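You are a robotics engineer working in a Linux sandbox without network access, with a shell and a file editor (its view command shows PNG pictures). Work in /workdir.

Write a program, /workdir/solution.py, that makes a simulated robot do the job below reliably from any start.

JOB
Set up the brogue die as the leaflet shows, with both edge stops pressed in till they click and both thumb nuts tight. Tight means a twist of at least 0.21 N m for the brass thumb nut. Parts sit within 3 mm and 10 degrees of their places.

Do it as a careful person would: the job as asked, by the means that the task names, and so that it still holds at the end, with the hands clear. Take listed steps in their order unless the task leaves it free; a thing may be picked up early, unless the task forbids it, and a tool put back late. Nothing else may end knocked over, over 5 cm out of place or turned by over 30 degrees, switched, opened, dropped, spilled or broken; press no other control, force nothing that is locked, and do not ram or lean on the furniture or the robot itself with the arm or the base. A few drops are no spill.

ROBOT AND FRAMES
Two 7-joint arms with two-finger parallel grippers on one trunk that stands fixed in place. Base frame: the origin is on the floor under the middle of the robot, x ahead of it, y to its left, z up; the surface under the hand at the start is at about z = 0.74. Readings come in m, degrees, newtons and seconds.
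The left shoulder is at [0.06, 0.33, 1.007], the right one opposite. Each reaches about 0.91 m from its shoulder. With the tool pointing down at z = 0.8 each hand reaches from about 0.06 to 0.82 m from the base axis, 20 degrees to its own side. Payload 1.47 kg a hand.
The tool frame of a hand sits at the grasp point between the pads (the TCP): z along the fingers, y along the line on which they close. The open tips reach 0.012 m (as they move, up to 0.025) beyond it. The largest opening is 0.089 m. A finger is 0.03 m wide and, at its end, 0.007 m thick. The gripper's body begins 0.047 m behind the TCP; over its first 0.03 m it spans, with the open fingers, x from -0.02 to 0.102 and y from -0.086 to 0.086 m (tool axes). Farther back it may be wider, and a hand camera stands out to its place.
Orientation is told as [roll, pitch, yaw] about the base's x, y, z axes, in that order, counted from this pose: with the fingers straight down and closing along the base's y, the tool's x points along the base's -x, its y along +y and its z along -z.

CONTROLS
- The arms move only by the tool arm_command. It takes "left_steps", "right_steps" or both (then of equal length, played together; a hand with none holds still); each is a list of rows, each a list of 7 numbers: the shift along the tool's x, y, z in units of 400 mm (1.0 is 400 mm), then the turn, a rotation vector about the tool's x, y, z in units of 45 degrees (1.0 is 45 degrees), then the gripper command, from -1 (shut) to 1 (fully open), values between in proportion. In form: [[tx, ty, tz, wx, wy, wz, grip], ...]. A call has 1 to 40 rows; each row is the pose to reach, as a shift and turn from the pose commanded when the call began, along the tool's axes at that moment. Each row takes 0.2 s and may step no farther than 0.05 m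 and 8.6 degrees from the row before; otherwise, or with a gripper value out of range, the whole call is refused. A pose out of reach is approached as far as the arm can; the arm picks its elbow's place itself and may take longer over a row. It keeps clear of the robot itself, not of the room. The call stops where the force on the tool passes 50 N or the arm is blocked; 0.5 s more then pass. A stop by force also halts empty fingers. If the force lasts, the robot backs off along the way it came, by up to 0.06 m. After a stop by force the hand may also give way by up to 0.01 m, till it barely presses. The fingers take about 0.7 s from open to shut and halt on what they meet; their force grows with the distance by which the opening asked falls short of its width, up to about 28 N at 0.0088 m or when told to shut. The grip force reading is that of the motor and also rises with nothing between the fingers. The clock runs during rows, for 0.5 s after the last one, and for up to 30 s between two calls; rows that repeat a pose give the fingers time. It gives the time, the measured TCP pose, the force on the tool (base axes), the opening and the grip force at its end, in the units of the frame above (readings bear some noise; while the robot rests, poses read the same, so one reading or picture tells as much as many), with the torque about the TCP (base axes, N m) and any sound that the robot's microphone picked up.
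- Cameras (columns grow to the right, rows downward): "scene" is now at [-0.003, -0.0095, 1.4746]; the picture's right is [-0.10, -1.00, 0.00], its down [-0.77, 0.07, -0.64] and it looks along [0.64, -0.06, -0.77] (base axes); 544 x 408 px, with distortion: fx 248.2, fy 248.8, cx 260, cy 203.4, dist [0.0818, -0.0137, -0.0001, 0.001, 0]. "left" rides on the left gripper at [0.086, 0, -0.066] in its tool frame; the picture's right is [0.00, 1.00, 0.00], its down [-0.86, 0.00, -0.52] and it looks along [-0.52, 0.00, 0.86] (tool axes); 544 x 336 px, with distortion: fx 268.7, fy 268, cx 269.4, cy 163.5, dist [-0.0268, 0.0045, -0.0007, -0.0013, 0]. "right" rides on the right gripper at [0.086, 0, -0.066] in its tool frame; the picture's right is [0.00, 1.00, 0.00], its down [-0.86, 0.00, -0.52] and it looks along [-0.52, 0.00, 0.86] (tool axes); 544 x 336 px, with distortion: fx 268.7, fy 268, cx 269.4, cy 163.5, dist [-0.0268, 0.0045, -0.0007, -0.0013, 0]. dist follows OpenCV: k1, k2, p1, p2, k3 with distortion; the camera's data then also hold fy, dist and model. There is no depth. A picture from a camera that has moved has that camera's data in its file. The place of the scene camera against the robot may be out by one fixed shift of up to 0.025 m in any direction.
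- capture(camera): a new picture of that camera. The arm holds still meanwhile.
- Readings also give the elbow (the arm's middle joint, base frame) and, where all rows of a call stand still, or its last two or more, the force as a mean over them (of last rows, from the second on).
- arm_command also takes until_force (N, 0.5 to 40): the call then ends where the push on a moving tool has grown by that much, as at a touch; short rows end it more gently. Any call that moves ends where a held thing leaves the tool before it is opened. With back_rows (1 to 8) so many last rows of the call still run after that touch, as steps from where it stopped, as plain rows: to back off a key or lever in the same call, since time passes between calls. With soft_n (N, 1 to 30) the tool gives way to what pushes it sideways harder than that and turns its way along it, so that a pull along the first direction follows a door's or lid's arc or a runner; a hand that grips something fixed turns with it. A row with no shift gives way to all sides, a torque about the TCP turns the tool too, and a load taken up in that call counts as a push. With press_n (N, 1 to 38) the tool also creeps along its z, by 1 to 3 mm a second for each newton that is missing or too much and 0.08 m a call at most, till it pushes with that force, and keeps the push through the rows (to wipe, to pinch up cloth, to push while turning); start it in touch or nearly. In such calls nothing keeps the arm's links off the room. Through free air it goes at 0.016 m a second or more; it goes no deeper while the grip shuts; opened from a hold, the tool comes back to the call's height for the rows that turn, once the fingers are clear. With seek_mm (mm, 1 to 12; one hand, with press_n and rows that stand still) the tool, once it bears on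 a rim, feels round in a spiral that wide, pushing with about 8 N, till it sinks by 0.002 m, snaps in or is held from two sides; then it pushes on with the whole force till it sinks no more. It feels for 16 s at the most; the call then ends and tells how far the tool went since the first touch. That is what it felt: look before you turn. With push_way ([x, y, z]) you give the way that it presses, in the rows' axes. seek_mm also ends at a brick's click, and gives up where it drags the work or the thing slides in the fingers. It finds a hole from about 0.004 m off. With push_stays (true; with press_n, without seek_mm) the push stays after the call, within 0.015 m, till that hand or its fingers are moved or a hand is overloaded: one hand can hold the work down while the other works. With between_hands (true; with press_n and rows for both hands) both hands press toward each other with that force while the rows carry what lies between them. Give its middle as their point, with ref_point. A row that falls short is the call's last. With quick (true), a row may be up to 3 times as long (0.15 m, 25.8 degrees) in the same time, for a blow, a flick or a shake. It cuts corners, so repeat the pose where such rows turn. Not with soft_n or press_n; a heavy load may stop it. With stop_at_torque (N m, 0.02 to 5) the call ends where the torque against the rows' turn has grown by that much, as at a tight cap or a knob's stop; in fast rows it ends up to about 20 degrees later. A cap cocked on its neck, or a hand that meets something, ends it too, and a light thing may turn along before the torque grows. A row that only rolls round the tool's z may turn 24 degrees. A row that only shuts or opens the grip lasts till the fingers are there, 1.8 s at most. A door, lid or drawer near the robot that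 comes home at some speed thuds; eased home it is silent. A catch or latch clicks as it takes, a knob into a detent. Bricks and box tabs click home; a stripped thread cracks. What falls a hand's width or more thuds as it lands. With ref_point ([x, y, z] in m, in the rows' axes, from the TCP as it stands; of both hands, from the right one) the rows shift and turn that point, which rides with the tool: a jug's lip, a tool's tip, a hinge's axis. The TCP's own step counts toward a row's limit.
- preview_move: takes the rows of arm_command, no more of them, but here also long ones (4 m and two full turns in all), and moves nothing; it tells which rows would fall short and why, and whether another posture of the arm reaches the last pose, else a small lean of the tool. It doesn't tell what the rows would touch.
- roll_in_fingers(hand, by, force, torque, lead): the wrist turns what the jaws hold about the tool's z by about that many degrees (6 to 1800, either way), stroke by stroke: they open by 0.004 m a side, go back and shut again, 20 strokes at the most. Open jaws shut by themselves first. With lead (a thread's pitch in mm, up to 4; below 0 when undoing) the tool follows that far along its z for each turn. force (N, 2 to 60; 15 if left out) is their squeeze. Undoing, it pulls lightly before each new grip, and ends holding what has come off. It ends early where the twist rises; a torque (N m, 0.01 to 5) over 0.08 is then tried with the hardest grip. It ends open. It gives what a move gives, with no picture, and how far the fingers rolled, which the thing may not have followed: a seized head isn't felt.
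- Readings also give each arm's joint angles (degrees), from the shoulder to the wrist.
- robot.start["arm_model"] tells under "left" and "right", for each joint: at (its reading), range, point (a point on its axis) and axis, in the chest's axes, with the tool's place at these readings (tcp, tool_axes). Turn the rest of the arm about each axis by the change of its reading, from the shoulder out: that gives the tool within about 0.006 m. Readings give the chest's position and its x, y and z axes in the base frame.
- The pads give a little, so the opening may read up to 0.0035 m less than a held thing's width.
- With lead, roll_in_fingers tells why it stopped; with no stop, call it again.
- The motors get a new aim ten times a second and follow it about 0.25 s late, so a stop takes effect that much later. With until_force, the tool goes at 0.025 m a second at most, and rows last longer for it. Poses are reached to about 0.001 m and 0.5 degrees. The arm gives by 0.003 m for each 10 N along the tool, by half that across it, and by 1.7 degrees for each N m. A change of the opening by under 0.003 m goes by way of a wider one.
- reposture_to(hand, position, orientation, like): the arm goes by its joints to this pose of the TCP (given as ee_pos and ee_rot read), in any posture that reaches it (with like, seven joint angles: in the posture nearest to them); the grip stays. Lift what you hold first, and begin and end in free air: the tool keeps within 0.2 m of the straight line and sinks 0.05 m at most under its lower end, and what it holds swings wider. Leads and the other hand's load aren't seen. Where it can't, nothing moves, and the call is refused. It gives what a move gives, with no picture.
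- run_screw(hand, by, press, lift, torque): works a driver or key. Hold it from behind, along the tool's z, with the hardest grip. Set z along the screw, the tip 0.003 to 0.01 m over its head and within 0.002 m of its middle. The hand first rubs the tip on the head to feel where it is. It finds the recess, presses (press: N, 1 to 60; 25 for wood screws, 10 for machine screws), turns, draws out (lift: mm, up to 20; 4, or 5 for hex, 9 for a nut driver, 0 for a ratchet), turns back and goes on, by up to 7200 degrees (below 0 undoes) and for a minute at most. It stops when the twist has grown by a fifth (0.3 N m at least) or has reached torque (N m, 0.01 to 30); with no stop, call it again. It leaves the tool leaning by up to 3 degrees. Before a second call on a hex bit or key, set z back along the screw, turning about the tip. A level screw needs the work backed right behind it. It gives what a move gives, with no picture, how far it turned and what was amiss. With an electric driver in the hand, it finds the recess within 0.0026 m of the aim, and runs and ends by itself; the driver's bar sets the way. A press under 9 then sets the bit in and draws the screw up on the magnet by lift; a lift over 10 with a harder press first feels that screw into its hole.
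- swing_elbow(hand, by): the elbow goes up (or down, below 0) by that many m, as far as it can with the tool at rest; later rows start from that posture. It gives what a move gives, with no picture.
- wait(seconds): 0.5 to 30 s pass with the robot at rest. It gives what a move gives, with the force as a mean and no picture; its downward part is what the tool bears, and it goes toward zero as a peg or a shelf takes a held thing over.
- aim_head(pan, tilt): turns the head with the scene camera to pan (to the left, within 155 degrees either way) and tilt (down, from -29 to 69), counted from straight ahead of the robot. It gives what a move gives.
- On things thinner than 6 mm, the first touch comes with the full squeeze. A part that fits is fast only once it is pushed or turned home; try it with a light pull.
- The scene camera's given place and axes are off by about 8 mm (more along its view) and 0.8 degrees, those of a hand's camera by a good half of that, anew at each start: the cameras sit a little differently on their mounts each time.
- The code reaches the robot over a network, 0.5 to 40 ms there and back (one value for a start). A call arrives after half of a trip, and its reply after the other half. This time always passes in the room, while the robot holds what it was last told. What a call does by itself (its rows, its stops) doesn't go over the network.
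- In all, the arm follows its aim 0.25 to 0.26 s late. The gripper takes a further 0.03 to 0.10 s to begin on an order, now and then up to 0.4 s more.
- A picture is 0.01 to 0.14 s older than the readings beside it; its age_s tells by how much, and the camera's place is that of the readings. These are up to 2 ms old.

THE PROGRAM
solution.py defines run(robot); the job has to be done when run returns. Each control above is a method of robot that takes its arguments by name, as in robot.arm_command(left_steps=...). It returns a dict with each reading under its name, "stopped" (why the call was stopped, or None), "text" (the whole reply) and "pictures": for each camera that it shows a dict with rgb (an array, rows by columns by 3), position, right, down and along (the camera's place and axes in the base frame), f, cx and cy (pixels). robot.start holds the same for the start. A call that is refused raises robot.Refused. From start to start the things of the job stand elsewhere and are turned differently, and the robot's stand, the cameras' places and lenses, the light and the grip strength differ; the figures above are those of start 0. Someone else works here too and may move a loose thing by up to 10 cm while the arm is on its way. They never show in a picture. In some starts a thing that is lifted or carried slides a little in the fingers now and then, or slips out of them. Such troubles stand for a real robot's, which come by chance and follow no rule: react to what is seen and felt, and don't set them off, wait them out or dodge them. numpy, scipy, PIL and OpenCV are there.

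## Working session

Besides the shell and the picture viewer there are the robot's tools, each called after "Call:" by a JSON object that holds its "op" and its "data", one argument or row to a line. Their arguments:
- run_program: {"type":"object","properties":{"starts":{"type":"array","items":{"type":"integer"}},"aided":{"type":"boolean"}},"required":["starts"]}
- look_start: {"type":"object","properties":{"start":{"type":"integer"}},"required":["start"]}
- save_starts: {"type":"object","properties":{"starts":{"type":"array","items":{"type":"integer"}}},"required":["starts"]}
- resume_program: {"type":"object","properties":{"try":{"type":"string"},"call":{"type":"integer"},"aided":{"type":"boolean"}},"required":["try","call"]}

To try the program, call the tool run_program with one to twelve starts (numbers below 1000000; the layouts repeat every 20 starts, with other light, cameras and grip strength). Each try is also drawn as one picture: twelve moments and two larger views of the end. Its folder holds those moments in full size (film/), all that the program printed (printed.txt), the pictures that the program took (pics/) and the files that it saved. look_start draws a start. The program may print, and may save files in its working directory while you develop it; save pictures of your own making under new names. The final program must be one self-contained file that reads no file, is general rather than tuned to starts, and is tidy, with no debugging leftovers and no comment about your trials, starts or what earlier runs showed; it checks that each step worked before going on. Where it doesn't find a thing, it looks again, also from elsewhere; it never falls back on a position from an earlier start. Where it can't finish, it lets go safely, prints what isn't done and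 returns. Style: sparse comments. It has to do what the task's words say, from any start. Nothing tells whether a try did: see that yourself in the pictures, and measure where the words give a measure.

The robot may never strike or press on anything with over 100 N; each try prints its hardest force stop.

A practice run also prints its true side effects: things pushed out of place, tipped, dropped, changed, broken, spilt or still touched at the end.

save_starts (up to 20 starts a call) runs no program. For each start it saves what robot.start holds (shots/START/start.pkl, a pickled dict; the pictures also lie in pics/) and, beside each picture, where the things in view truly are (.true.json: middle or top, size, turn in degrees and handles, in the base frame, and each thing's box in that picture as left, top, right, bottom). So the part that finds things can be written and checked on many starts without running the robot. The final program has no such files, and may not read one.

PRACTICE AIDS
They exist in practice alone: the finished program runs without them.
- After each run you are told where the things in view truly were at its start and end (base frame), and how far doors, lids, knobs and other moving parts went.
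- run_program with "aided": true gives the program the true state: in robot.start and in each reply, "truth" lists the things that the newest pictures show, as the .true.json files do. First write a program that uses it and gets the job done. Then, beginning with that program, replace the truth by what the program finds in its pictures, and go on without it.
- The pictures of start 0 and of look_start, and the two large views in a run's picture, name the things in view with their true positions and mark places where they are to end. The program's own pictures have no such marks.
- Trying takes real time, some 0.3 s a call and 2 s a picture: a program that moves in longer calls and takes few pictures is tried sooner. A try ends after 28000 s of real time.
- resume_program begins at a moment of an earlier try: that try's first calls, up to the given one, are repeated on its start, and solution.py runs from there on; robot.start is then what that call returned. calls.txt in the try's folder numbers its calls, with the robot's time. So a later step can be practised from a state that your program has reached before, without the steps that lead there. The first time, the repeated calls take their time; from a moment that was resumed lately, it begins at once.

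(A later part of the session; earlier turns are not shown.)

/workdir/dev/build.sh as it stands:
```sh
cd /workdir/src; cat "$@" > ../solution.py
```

```bash
cat /tmp/bash_jobs.1000/31c1e11f78b4/stdout | tail -50; cat /tmp/bash_jobs.1000/31c1e11f78b4/rc; cat /workdir/dev/t19.txt | tail -40; wc -l /workdir/src/*.py; cat /workdir/dev/b.sh
```

```text
small {'_R': 6, '>R': 9, 'R': 6, '_____': 1, '__R': 1, '>_R': 2} 6.0s 28:-17,95,-88
diamond {'_R': 10, 'R': 10, '__R': 1, '_____': 2, '>R': 2} 4.5s 28:59,312,54 38:25,291,-62
edge {'_R': 10, 'R': 9, '>R': 6} 2.8s
spring {'uS': 13, '>uS': 9, 'p>uS': 1, '_uS': 2} 5.4s
sma 27 139.35 0 [-27.0, 0.0]>[-0.0, -0.1, -1.0] None 10s
sma 0 147 180 [24.0, 0.0]>[-0.0, -0.1, -1.0] [-39.0, 0.0]>[0.0, 0.0, -1.0] [30.0, 0.0]>[0.0, -0.1, -1.0] [-36.0, 0.0]>[-0.0, -0.1, -1.0] 18s
sma 0 139.35 0 [24.0, 0.0]>[-0.0, -0.1, -1.0] [-27.0, 0.0]>[-0.0, -0.1, -1.0] [27.0, 0.0]>[0.0, 0.0, -1.0] [-27.0, 0.0]>[-0.0, -0.1, -1.0] 22s
sma -10 139.35 180 None 7s
sma -30 139.35 0 shift 3s
sma 5 155.65 180 [18.0, 0.0]>[0.0, 0.0, -1.0] [-26.0, -7.0]>[0.0, -0.1, -1.0] [24.0, 0.0]>[0.0, 0.0, -1.0] [-39.0, 0.0]>[-0.0, -0.1, -1.0] 29s
sma -25 155.65 0 [48.0, 0.0]>[0.0, 0.0, -1.0] [-26.0, -7.0]>[0.0, -0.1, -1.0] [21.0, 0.0]>[0.0, 0.0, -1.0] [-39.0, 0.0]>[-0.0, -0.1, -1.0] 27s
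sma -60 155.65 0 [-66.0, 0.0]>[0.3, -0.0, -1.0] lay 7s
lar 27 140.85 0 None 6s
lar 0 147 180 [24.0, 0.0]>[-0.0, -0.1, -1.0] [18.0, 0.0]>[0.0, -0.5, -0.9] None 18s
lar 0 140.85 0 [27.0, 0.0]>[0.0, -0.5, -0.9] None 11s
lar -10 140.85 180 [48.0, 0.0]>[0.0, -0.5, -0.9] None 14s
lar -30 140.85 0 shift 3s
lar 5 154.15 180 [21.0, 0.0]>[-0.0, -0.1, -1.0] [15.0, 0.0]>[0.0, -0.5, -0.9] shift 15s
lar -25 154.15 0 [48.0, 0.0]>[-0.0, -0.1, -1.0] [15.0, 0.0]>[0.0, -0.5, -0.9] shift 12s
lar -60 154.15 0 [-36.0, 0.0]>[0.3, -0.0, -1.0] shift 8s
dia 27 140.6 0 [46.0, 0.0]>[0.0, -0.5, -0.9] lay 6s
dia 0 147 180 [66.0, 0.0]>[0.0, -0.5, -0.9] lay 5s
dia 0 140.6 0 [76.0, 0.0]>[0.0, -0.5, -0.9] lay 8s
dia -10 140.6 180 [76.0, 0.0]>[0.0, -0.5, -0.9] lay 8s
dia -30 140.6 0 shift 2s
dia 5 154.4 180 [56.0, 0.0]>[0.0, -0.8, -0.6] lay 7s
dia -25 154.4 0 [76.0, 0.0]>[0.8, 0.0, -0.6] shift 6s
dia -60 154.4 0 [-86.0, 0.0]>[0.3, -0.0, -1.0] lay 9s
  237 /workdir/src/a_head.py
  154 /workdir/src/b_view.py
   96 /workdir/src/c_arm.py
  421 /workdir/src/c_sight.py
  241 /workdir/src/d_arm.py
  253 /workdir/src/e_plan.py
  361 /workdir/src/f_job.py
   67 /workdir/src/x7.py
   27 /workdir/src/x_drop.py
   33 /workdir/src/x_hard.py
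   55 /workdir/src/x_scoop.py
   42 /workdir/src/z_dbg.py
    9 /workdir/src/z_end.py
 1996 total
sh /workdir/dev/build.sh a_head.py b_view.py c_sight.py d_arm.py e_plan.py z_dbg.py f_job.py "$@" z_end.pycat: /tmp/bash_jobs.1000/31c1e11f78b4/rc: No such file or directory
```

```bash
cd /workdir; cat src/a_head.py src/e_plan.py
```

```text
"""Sets up the brogue die as its leaflet shows: punches, edge stops, springs, stripper plate, thumb nuts."""
import re
from contextlib import suppress
from dataclasses import dataclass
from functools import lru_cache
from itertools import permutations, product

import cv2
import numpy as np
from scipy.optimize import least_squares
from scipy.spatial.transform import Rotation

MM = 1e-3
UP = np.array([0.0, 0.0, 1.0])
OPEN = 89 * MM
PAD_HALF = 15
BENCH_Z = 0.74
CRUISE_Z = BENCH_Z + 105 * MM
TWIST, LEAST_TWIST = 0.33, 0.25
PITCH = 1.25
SEEN = 0.45
SLANT_DOUBT = 0.05
EDGE_DOUBT = 0.17
HOLE_DOUBT = 0.32
MISS_DOUBT = 0.12
SPARE_TRIES = 14
GRAZING = 100

# The kit in mm, from the middle of the die's top face; x points away from the robot.
BENCH, BOARD, SPRING_TOP, PLATE_TOP, THREAD_START, STUD_TOP = -36, -22, 28, 36, 43, 51
LEAFLET_X = 150
SMALL_HOLES = [(x, y) for x in (13, -13) for y in (-44, 0, 44)]
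LARGE_HOLES = [(0, y) for y in (-66, -22, 22, 66)]
DIAMOND_HOLES = [(0, -88), (0, 88)]
STOP_HOLES = [(37, 66), (37, -66)]
STUDS = [(0, -115), (0, 115)]
DIE_PATTERN = np.array([(*p, 0, r) for holes, r in ((SMALL_HOLES, 4.6), (LARGE_HOLES, 6.1), (STOP_HOLES, 4.0))
                        for p in holes]) * MM
PLATE_PATTERN = np.array([(*p, 0, r) for holes, r in ((SMALL_HOLES, 3.5), (LARGE_HOLES, 5.3), (DIAMOND_HOLES, 5.6),
                                                      (STUDS, 5.3)) for p in holes]) * MM
# Fixed blocks: x range, y range, top.
BLOCKS = {"board": (-170, 130, -360, 360, BOARD), "die": (-36, 51, -135, 135, 0), "rack": (-120, 40, 160, 345, -14),
          "holder": (25, 65, -322, -198, -10), "left bearer": (-148, -92, 97, 103, -12),
          "right bearer": (-148, -92, -103, -97, -12), "next board": (-175, 150, -900, -394, -31),
          "next kit": (-175, 150, -900, -404, -5), "shoe": (-175, 200, -900, -620, 150)}


@dataclass(frozen=True)
class Kind:
    """A kind of part; lengths in mm, angles in degrees."""
    name: str
    colour: str
    profile: tuple       # (height, half width) from the foot up
    anchors: tuple       # heights at which it is gripped: standing, lying
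    bite: float          # how far the fingers reach past that point
    seats: list
    headings: tuple = (0,)           # of the hand at the seat, against the die
    leans: tuple = (35, 30, 40, 25)  # of the hand at the seat, the best first
    entry: float = 0     # height of its foot where it first meets its seat
    depth: float = 9     # how far it is led in from there
    snag: float = 5      # how far it must get to be past all on which it can catch
    home: float = -14.5  # height of its foot once seated
    store: tuple = ()    # the holes of the rack or holder that are made for it
    socket: float = 8    # how deep those are
    flats: int = 0       # angle between the ways in which it can be gripped, if it is not round
    fringe: float = 0    # width of the dark or knurled rim that does not show its colour

    @property
    def drab(self):
        return self.colour in ("steel", "black")

    @property
    def length(self):
        return self.profile[-1][0] * MM

    @property
    def thickness(self):
        return 2 * max(r for _, r in self.profile) * MM

    def width(self, height):
        return 2 * np.interp(height, *zip(*self.profile)) * MM


def punch(shank, tip):
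    return (0, shank - 1.5), (1.5, shank), (35, shank), (39, tip), (49, tip)


ANY_HEADING = tuple(range(-90, 91, 15))
SMALL = Kind("small punch", "steel", punch(4.25, 2), (30, 29), 8, SMALL_HOLES,
             store=((-95, 230), (-95, 318), (-40, 186), (-40, 274), (15, 230), (15, 274)))
LARGE = Kind("large punch", "gold", punch(5.75, 3.75), (30, 27), 8, LARGE_HOLES,
             store=((-95, 274), (-40, 230), (15, 186), (15, 318)))
DIAMOND = Kind("diamond punch", "black", punch(5.5, 2.75), (44, 27), 6, DIAMOND_HOLES, headings=(-45, 45),
               store=((-95, 186), (-40, 318)), flats=90)
STOP = Kind("edge stop", "gold", ((0, 3.75), (11.9, 3.75), (12, 6.5), (54, 6.5)), (45, 38), 9, STOP_HOLES,
            home=-12, store=((45, -228), (45, -292)), socket=12)
SPRING = Kind("spring", "red", ((0, 10.5), (28, 10.5)), (20, 18), 9, STUDS, ANY_HEADING, (35, 25, 45, 15, 55),
              entry=STUD_TOP, depth=25, snag=21, home=0, fringe=0.7)
PLATE = Kind("stripper plate", "blue", ((0, 28), (8, 28)), (4, 4), 9, [(0, 0)], (-90, 90), (10, 0, 20, 30),
             entry=STUD_TOP, depth=STUD_TOP - SPRING_TOP, snag=20, home=SPRING_TOP, flats=180)
NUT = Kind("thumb nut", "gold", ((0, 9), (4.4, 9), (4.5, 15), (16, 15)), (10, 10), 8, STUDS, ANY_HEADING,
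           (25, 15, 35, 45, 0, 55), entry=STUD_TOP, depth=STUD_TOP - THREAD_START, home=THREAD_START, fringe=1.2)
PUNCHES = (SMALL, LARGE, DIAMOND)
LEAFLET_ORDER = (*PUNCHES, STOP, SPRING, PLATE, NUT)


class Failed(Exception):
    """A step that could not be done."""


class Mishap(Exception):
    """A move that went wrong and can be tried again."""


def unit(v):
    return np.asarray(v, float) / np.maximum(np.linalg.norm(v, axis=-1, keepdims=True), 1e-12)


def ramp(value, low, high):
    return np.clip((value - low) / (high - low), 0, 1)


def spin(vector):
    """Rotation matrix of a rotation vector in degrees."""
    return cv2.Rodrigues(np.radians(np.asarray(vector, float)))[0]


def spokes(count):
    """Level unit vectors all round."""
    angles = np.linspace(0, 2 * np.pi, count, endpoint=False)
    return np.c_[np.cos(angles), np.sin(angles), np.zeros(count)]


def angle(axes, other):
    return Rotation.from_matrix(axes.T @ other).as_rotvec(degrees=True)


def wrap(degrees, period=360):
    return (degrees + period / 2) % period - period / 2


def bearing(v):
    return np.degrees(np.arctan2(v[1], v[0]))


def apart(a, b):
    """Level distance."""
    return np.linalg.norm((a - b)[..., :2], axis=-1)


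def tool(heading, lean=0.0):
    """Tool axes with the camera towards `heading` and the fingers leaning that way from straight down."""
    return spin(UP * heading) @ spin([0, -lean, 0]) @ np.diag([1.0, -1.0, -1.0])


def heading_of(axes):
    return bearing(axes[:, 1]) + 90


class Frame:
    def __init__(self, origin, axes):
        self.origin, self.axes = np.array(origin, float), np.array(axes, float)

    def __mul__(self, inner):
        return Frame(self.world(inner.origin), self.axes @ inner.axes)

    @property
    def yaw(self):
        return bearing(self.axes[:, 0])

    def world(self, points):
        return self.origin + np.asarray(points) @ self.axes.T

    def local(self, points):
        return (np.asarray(points) - self.origin) @ self.axes

    def at(self, x, y, z=0.0):
        return self.world(np.array([x, y, z]) * MM)

    def within(self, x, y, z, turn=0.0):
        """The frame at that place in this one, turned about its z."""
        return Frame(self.at(x, y, z), self.axes @ spin(UP * turn))

    def moved(self, shift, turn=(0, 0, 0)):
        """Shifted by mm and turned by degrees, both in the base frame."""
        return Frame(self.origin + np.asarray(shift) * MM, spin(turn) @ self.axes)

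    def raised(self, mm):
        return self.moved(UP * mm)


@dataclass(eq=False)
class Part:
    kind: Kind
    frame: Frame          # at its foot, z along its axis
    state: str = "loose"  # or "stored", "seated"
    score: float = 0

    @classmethod
    def along(cls, kind, middle, axis, score):
        axis = -axis if kind is SPRING and axis[2] < 0 else axis
        axes = spin(UP * bearing(axis)) @ spin([0, np.degrees(np.arccos(np.clip(axis[2], -1, 1))), 0])
        return cls(kind, Frame(middle - axis * kind.length / 2, axes), score=score)

    @property
    def middle(self):
        return self.frame.world(UP * self.kind.length / 2)

    @property
    def tilt(self):
        return np.degrees(np.arccos(np.clip(self.frame.axes[2, 2], -1, 1)))

    @property
    def stands(self):
        return self.tilt < 10

    def rings(self):
        """Its surface as rings of points, from the foot up."""
        ring = spokes(20)[:, :2]
        if self.kind.flats:
            ring = np.array([(1, 1), (-1, 1), (-1, -1), (1, -1)]) * [131 / 28 if self.kind is PLATE else 1, 1]
        return self.frame.world([np.c_[ring * r, np.full(len(ring), z)] * MM for z, r in self.kind.profile])

    def surface(self, steps=12):
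        rings = self.rings()
        return np.linspace(rings[:-1], rings[1:], steps).reshape(-1, 3)

    def covers(self, point, margin):
        """Whether the point is under or beside it."""
        return np.all(np.abs(self.frame.local(point)[..., :2]) < self.frame.local(self.surface()).max(0)[:2] + margin, -1)

    def pieces(self):
        """Its body as convex pieces."""
        rings = self.rings()
        return zip(rings, rings[1:])


@dataclass
class Plan:
    arm: Arm
    part: Part
    spun: Frame      # the part's frame, turned about its axis to face the hand
    target: Frame    # that frame where the part first meets its new place
    hold: Frame      # the hand in that frame
    width: float
    opening: float
    depth: float
    purpose: str     # "seat", "store", "lay" or "shift"


@dataclass
class Shove:
    arm: Arm
    start: Frame
    shift: np.ndarray
    part: Part


def hold_on(down, lean, anchor, bite, width):
    """The hand in a part's frame, the pads' lowest corner `bite` past the anchor in the direction `down`."""
    axes = tool(0, lean)
    sine, _, cosine = down @ axes
    if cosine < 0.3:
        return None
    inset = min(bite / max(2 * abs(sine), 1e-6), PAD_HALF)
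    pad = np.sign(sine) * (PAD_HALF - inset), 0, tip_reach(width) - (bite - inset * abs(sine)) / cosine
    return Frame((UP * anchor - axes @ pad) * MM, axes)


class Planner:
    """Chooses the arm and the grip with which a part gets to its seat, or else to a place from which it can."""

    def __init__(self, scene, arms, part):
        self.scene, self.arms, self.part, self.kind = scene, arms, part, part.kind
        self.relief = scene.obstacles(part)
        self.tight, self.roomy, self.wide = (self.relief.widened(mm) for mm in (1, 5, 8))

    def crowding(self, pose, *openings):
        """Cost of the hand's nearness to things; infinite where it would run into them."""
        cost = 0
        for opening in openings:
            fingers, rest = (pose.world(points) for points in hand_points(round(opening, 4)))
            if self.relief.gaps(fingers).min() < 0.3 or self.wide.gaps(rest).min() < 3:
                return np.inf
            cost = max(cost, GRAZING if self.tight.gaps(fingers).min() < 0.3 else 15 * (self.roomy.gaps(fingers).min() < 0))
        return cost

    def detour(self, point):
        """Cost of the way to a place, and of its being near the bench's edge."""
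        return 20 * apart(point, self.part.middle) + 10 * ramp(self.scene.die.local(point)[1] / MM, 230, 320)

    def holds(self, seating=False):
        """Ways of gripping as cost, width and hold, with the turned part frames that each can be used in."""
        part, kind = self.part, self.kind
        if part.stands or part.tilt > 170 or kind is PLATE:
            groups = [[part.frame.within(0, 0, 0, turn) for turn in range(0, 360, kind.flats or 15)]]
        else:
            groups = [[part.frame.within(0, 0, 0, turn)] for turn in (0, 180)]
        for frames in groups:
            down = -UP @ frames[0].axes
            slant = np.degrees(np.arctan2(down[0], -down[2]))
            lying = abs(down[0]) > abs(down[2]) and kind is not PLATE
            down = np.sign(down) * ([1, 0, 0] if lying else UP)
            if seating:
                leans = [(4 * rank, lean) for rank, lean in enumerate(kind.leans)]
            else:
                leans = [(abs(lean - 10) / 10, slant + lean) for lean in (-30, -25, -20, 0, 15, 30, 45, 60, 65)]
            if lying or part.tilt > 90:
                deepest = min(kind.thickness / MM / 2 - 0.6, kind.bite)
                anchors = [(abs(shift), kind.anchors[1] + shift) for shift in ((0, -6, -12) if kind.store else (0,))]
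            else:
                deepest, anchors = kind.bite, [(0, kind.anchors[0])] + [(10, 10)] * (kind is PLATE)
            for (lean_cost, lean), (anchor_cost, anchor), share in product(leans, anchors, (1, 0.75, 0.5)):
                hold = hold_on(down, lean, anchor, deepest * share, kind.width(anchor))
                if hold:
                    yield lean_cost + anchor_cost + 80 * (1 - share), kind.width(anchor), hold, frames

    def scoops(self):
        """Like holds, but from any side and on whatever the pads can reach: good only for shifting the part."""
        part, kind, body = self.part, self.kind, self.part.surface()
        floor, upright = body[:, 2].min(), abs(part.tilt - 90) > 80
        anchors = kind.anchors[:1] if upright else np.linspace(4, kind.length / MM - 4, 5)
        for anchor, heading, (lean, slide) in product(anchors, range(0, 360, 15),
                                                      ((0, 0), (0, 11), (0, -11), (0, 13), (0, -13), (25, 0), (45, 0))):
            point = part.frame.at(0, 0, anchor)
            frame, height = Frame([*point[:2], floor], spin(UP * heading)), (point[2] - floor) / MM
            hold = hold_on(-UP, lean, height, min(height - 0.8, kind.bite), kind.width(anchor)).within(slide, 0, 0)
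            x, y, z = (frame * hold).local(body).T / MM
            between = y[(np.abs(x) < PAD_HALF + 1) & (z < tip_reach(0) + 1)]
            skew = np.abs(part.frame.axes[:, 2] @ frame.axes)
            cost = 50 * skew[0] * skew[1] + 10 * skew[1] + lean / 5 + abs(slide) / 3 + 30 * (1 - len(between) / len(y))
            yield cost, np.ceil(np.ptp(between)) * MM, hold.within(0, between.min() + np.ptp(between) / 2, 0), [frame]

    def edge_holds(self):
        """Like holds, on the upper edge of the plate where that leans steeply. The frames are at its lower edge."""
        side = np.sign(self.part.frame.axes[2, 1])
        edge = self.part.frame.within(0, -28 * side, 4) * Frame([0, 0, 0], spin([-90 * side, 0, 0]))
        for lean, bite in product((0, 15, 30), (22, 16, 11)):
            hold = hold_on(-UP, lean, 56, bite, PLATE.length)
            yield lean / 10 + 22 - bite, PLATE.length, hold, [edge, edge.within(0, 0, 0, 180)]

    def choose(self, holds, targets, depth, purpose):
        """The cheapest plan to one of the targets that the arm can follow. After a miss other grips get their turn."""
        options, random = [], np.random.default_rng(len(self.scene.misses))
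        for cost, width, hold, frames in holds:
            cost += 120 * self.scene.doubt(self.part) * random.random()
            openings = (10, 6) if self.kind.store or purpose == "shift" else (14, 7)
            for arm in self.arms:
                picks = [(arm.strain(frame * hold) + 12 * rank, width + gap * MM, frame)
                         for frame in frames for rank, gap in enumerate(openings)]
                pick = cheapest(picks, lambda opening, frame: self.crowding(frame * hold, opening, width))
                if pick is None or pick[0] > GRAZING and purpose != "shift":
                    continue
                places = [(arm.strain(target * hold) + self.detour(target.origin), target) for target in targets]
                # The seats of punches and stops leave less room than the margins ask for.
                limit = np.inf if purpose != "seat" else 15 if self.kind.store else GRAZING
                place = cheapest(places, lambda target: min(limit, self.crowding(
                    (target * hold).raised(-depth), width, width + release_gap(self.kind))))
                if place:
                    options.append((cost + pick[0] + place[0] + 20 * arm.parked,
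                                    Plan(arm, self.part, pick[2], place[1], hold, width, pick[1], depth, purpose)))
        tried = []
        for cost, plan in sorted(options, key=lambda option: option[0]):
            arm, pick, place = plan.arm, plan.spun * plan.hold, plan.target * plan.hold
            tried.append(arm)
            if tried.count(arm) > 10:
                continue
            over = [arm.overhead(pose, plan.hold.origin) for pose in (pick, place)]
            fine = arm.can_follow([over[0], pick, over[0], over[1], place.raised(-depth)])
            dbg("plan", purpose, arm.side, "cost %.0f" % cost, _hl(pick), "->", _hl(place), np.round(self.scene.die.local(plan.target.origin) / MM), "open %.1f" % (plan.opening / MM), len(options), fine)
            if fine:
                return plan
        return None

    def free_spots(self):
        """Level places with nothing near, the nearest first."""
        die, high, low = self.scene.die, self.relief.widened(35), self.relief.widened(-22)
        span = range(-120, 121, 30) if self.kind is PLATE else [0]
        spots = []
        for x, y in product((-250, -210, -140, -90), range(-320, 291 - span[-1], 80)):
            points = [die.at(x, y + along) for along in span]
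            gaps = np.r_[high.gaps(points), low.gaps(points)]
            if np.ptp(gaps) < 0.1 and round(-gaps[0]) in (BENCH, BOARD):
                spots.append((x, y, -gaps[0]))
        return sorted(spots, key=lambda spot: apart(die.at(*spot), self.part.middle))

    def to_seat(self, seat):
        kind = self.kind
        targets = [self.scene.die.within(*seat, kind.entry, turn) for turn in kind.headings]
        return self.choose(self.holds(seating=True), targets, kind.depth, "seat")

    def plate_aside(self):
        """A plan that lays the plate on the bench, or sets it on its edge there so that it tips onto its face."""
        places = [self.scene.die.within(*spot, turn) for spot in self.free_spots() for turn in (-90, 90)]
        tipping = [place * Frame([0, 0, 0], spin([roll, 0, 0])) for place in places for roll in (-35, 35)]
        return (self.choose(self.holds(), places, -2, "lay")
                or not self.part.stands and self.choose(self.edge_holds(), tipping, -2, "shift"))

    def to_stage(self):
        """A plan that stands the part up, or else lays it where that can be done."""
        die, kind, spots = self.scene.die, self.kind, self.free_spots()
        near_side = [spot for spot in spots if spot[0] < -200]
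        turns = range(-90, 91, 90 if kind.flats else 30)
        holes = [hole for hole in kind.store if not self.scene.occupant(hole, self.part)]
        lying = [Frame([0, 0, kind.thickness / 2], spin([0, slant, 0])) * Frame(-UP * kind.length / 2, np.eye(3))
                 for slant in (90, -90)]
        drop = 7 if kind is NUT else 0
        if kind.store:
            stand = [die.within(*hole, BOARD + kind.socket, turn) for hole in holes for turn in turns], 5, "store"
        else:
            stand = [die.within(*spot, turn) for spot in spots for turn in turns], -drop, "lay"
        turned = [die.within(*spot, turn) * pose for spot in near_side for turn in (-70, 70) for pose in lying]
        shifted = [die.within(*spot, turn) for spot in near_side[:4] for turn in (-70, 0, 70)]
        return (self.choose(self.holds(), *stand) or self.choose(self.holds(), turned, -drop, "lay")
                or self.choose(self.scoops(), shifted, 0, "shift"))

    def pushes(self):
        """Cost and shift (mm) of level pushes to, or part of the way to, where the part can be gripped."""
        die, body, slack = self.scene.die, self.part.surface(), self.relief.widened(-3)
        grips = [(frames[0] * hold, width) for cost, width, hold, frames in [*self.holds(), *self.scoops()] if cost < 22]
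        for way in spokes(24) @ die.axes.T:
            for distance in range(10, 141, 10):
                x, y, _ = die.local(self.part.middle + way * distance * MM) / MM
                if slack.gaps(body + way * distance * MM).min() < -3:
                    break
                if distance > 20 and x < 110 and y < 300 and any(
                        self.crowding(pose.moved(way * distance), width, width + 12 * MM) < GRAZING for pose, width in grips):
                    cost = distance / 5 - 10 * abs(way @ self.part.frame.axes[:, 2])
                    yield from ((cost + 80 * (1 - share), way * (share * distance + 6)) for share in (1, 0.6, 0.3))
                    break

    def behind(self, way):
        """Cost and pose of shut fingers that stand behind the part, to push it that way."""
        body = self.part.surface()
        track = Frame([*self.part.middle[:2], body[:, 2].min()], spin(UP * bearing(way)))
        body, poses = track.local(body), []
        # Only steep faces push; a flat one would ride up on the part.
        slants = [*product((0, 180), [0], (0, 8, -8, 27, -27)), (0, 55, 0), (180, 15, 0), (180, 35, 0),
                  *product((90, -90), (0, 15, 40, 55), [0])]
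        for (turn, lean, roll), lift in product(slants, (1.2, 4)):
            axes = tool(turn, lean) @ spin([roll, 0, 0])
            tips = hand_points(0)[0] @ axes.T
            z = lift * MM - tips[:, 2].min()
            tips = tips[tips[:, 2] + z < min(body[:, 2].max() - 2 * MM, 10 * MM)]
            for offset in np.arange(-12, 12.1, 1.5):
                met = body[np.abs(body[:, 1] - offset * MM) < np.ptp(tips[:, 1]) / 2 - 0.5 * MM]
                if len(met) > len(body) / 10:
                    x, y = met[:, 0].min() - tips[:, 0].max() - 4 * MM, offset * MM - tips[:, 1].mean()
                    poses.append(((lean + abs(roll)) / 10 + 2 * lift + abs(offset) + 30 * (1 - len(met) / len(body)),
                                  track * Frame([x, y, z], axes)))
        return poses

    def shove(self):
        """A plan that pushes the part out of a corner."""
        def crowding(arm, start, shift):
            fingers, rest = (start.world(points) for points in hand_points(0))
            for step in np.linspace(0, 1, 15)[:, None] * shift * MM:
                if self.relief.gaps(fingers + step).min() < 0.3 or self.roomy.gaps(rest + step).min() < 0:
                    return np.inf
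            return 15 * (self.tight.gaps(fingers).min() < 0.3)

        best = cheapest([(effort + cost + arm.strain(start), arm, start, shift) for effort, shift in self.pushes()
                         for (cost, start), arm in product(self.behind(shift), self.arms)], crowding)
        return best and Shove(*best[1:], self.part)

    def plan(self, seat):
        """The next move for the part. Where the fingers keep missing it, other ways come first."""
        ways = [self.plate_aside] if self.kind is PLATE else [self.to_stage, self.shove]
        if self.part.stands:
            ways.insert(0, lambda: self.to_seat(seat))
        skip = round(self.scene.doubt(self.part) / MISS_DOUBT) // 2 % len(ways)
        return next(filter(None, (way() for way in ways[skip:] + ways[:skip])), None)


def cheapest(options, extra):
    """The option (cost, ...) that is cheapest with its extra cost, which is only worked out where it can matter."""
    best = None
    for cost, *rest in sorted(options, key=lambda option: option[0]):
        if cost >= (best[0] if best else np.inf):
            break
        cost += extra(*rest)
        if cost < (best[0] if best else np.inf):
            best = cost, *rest
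    return best


def release_gap(kind):
    return (3.5 if kind.store else 7) * MM
```

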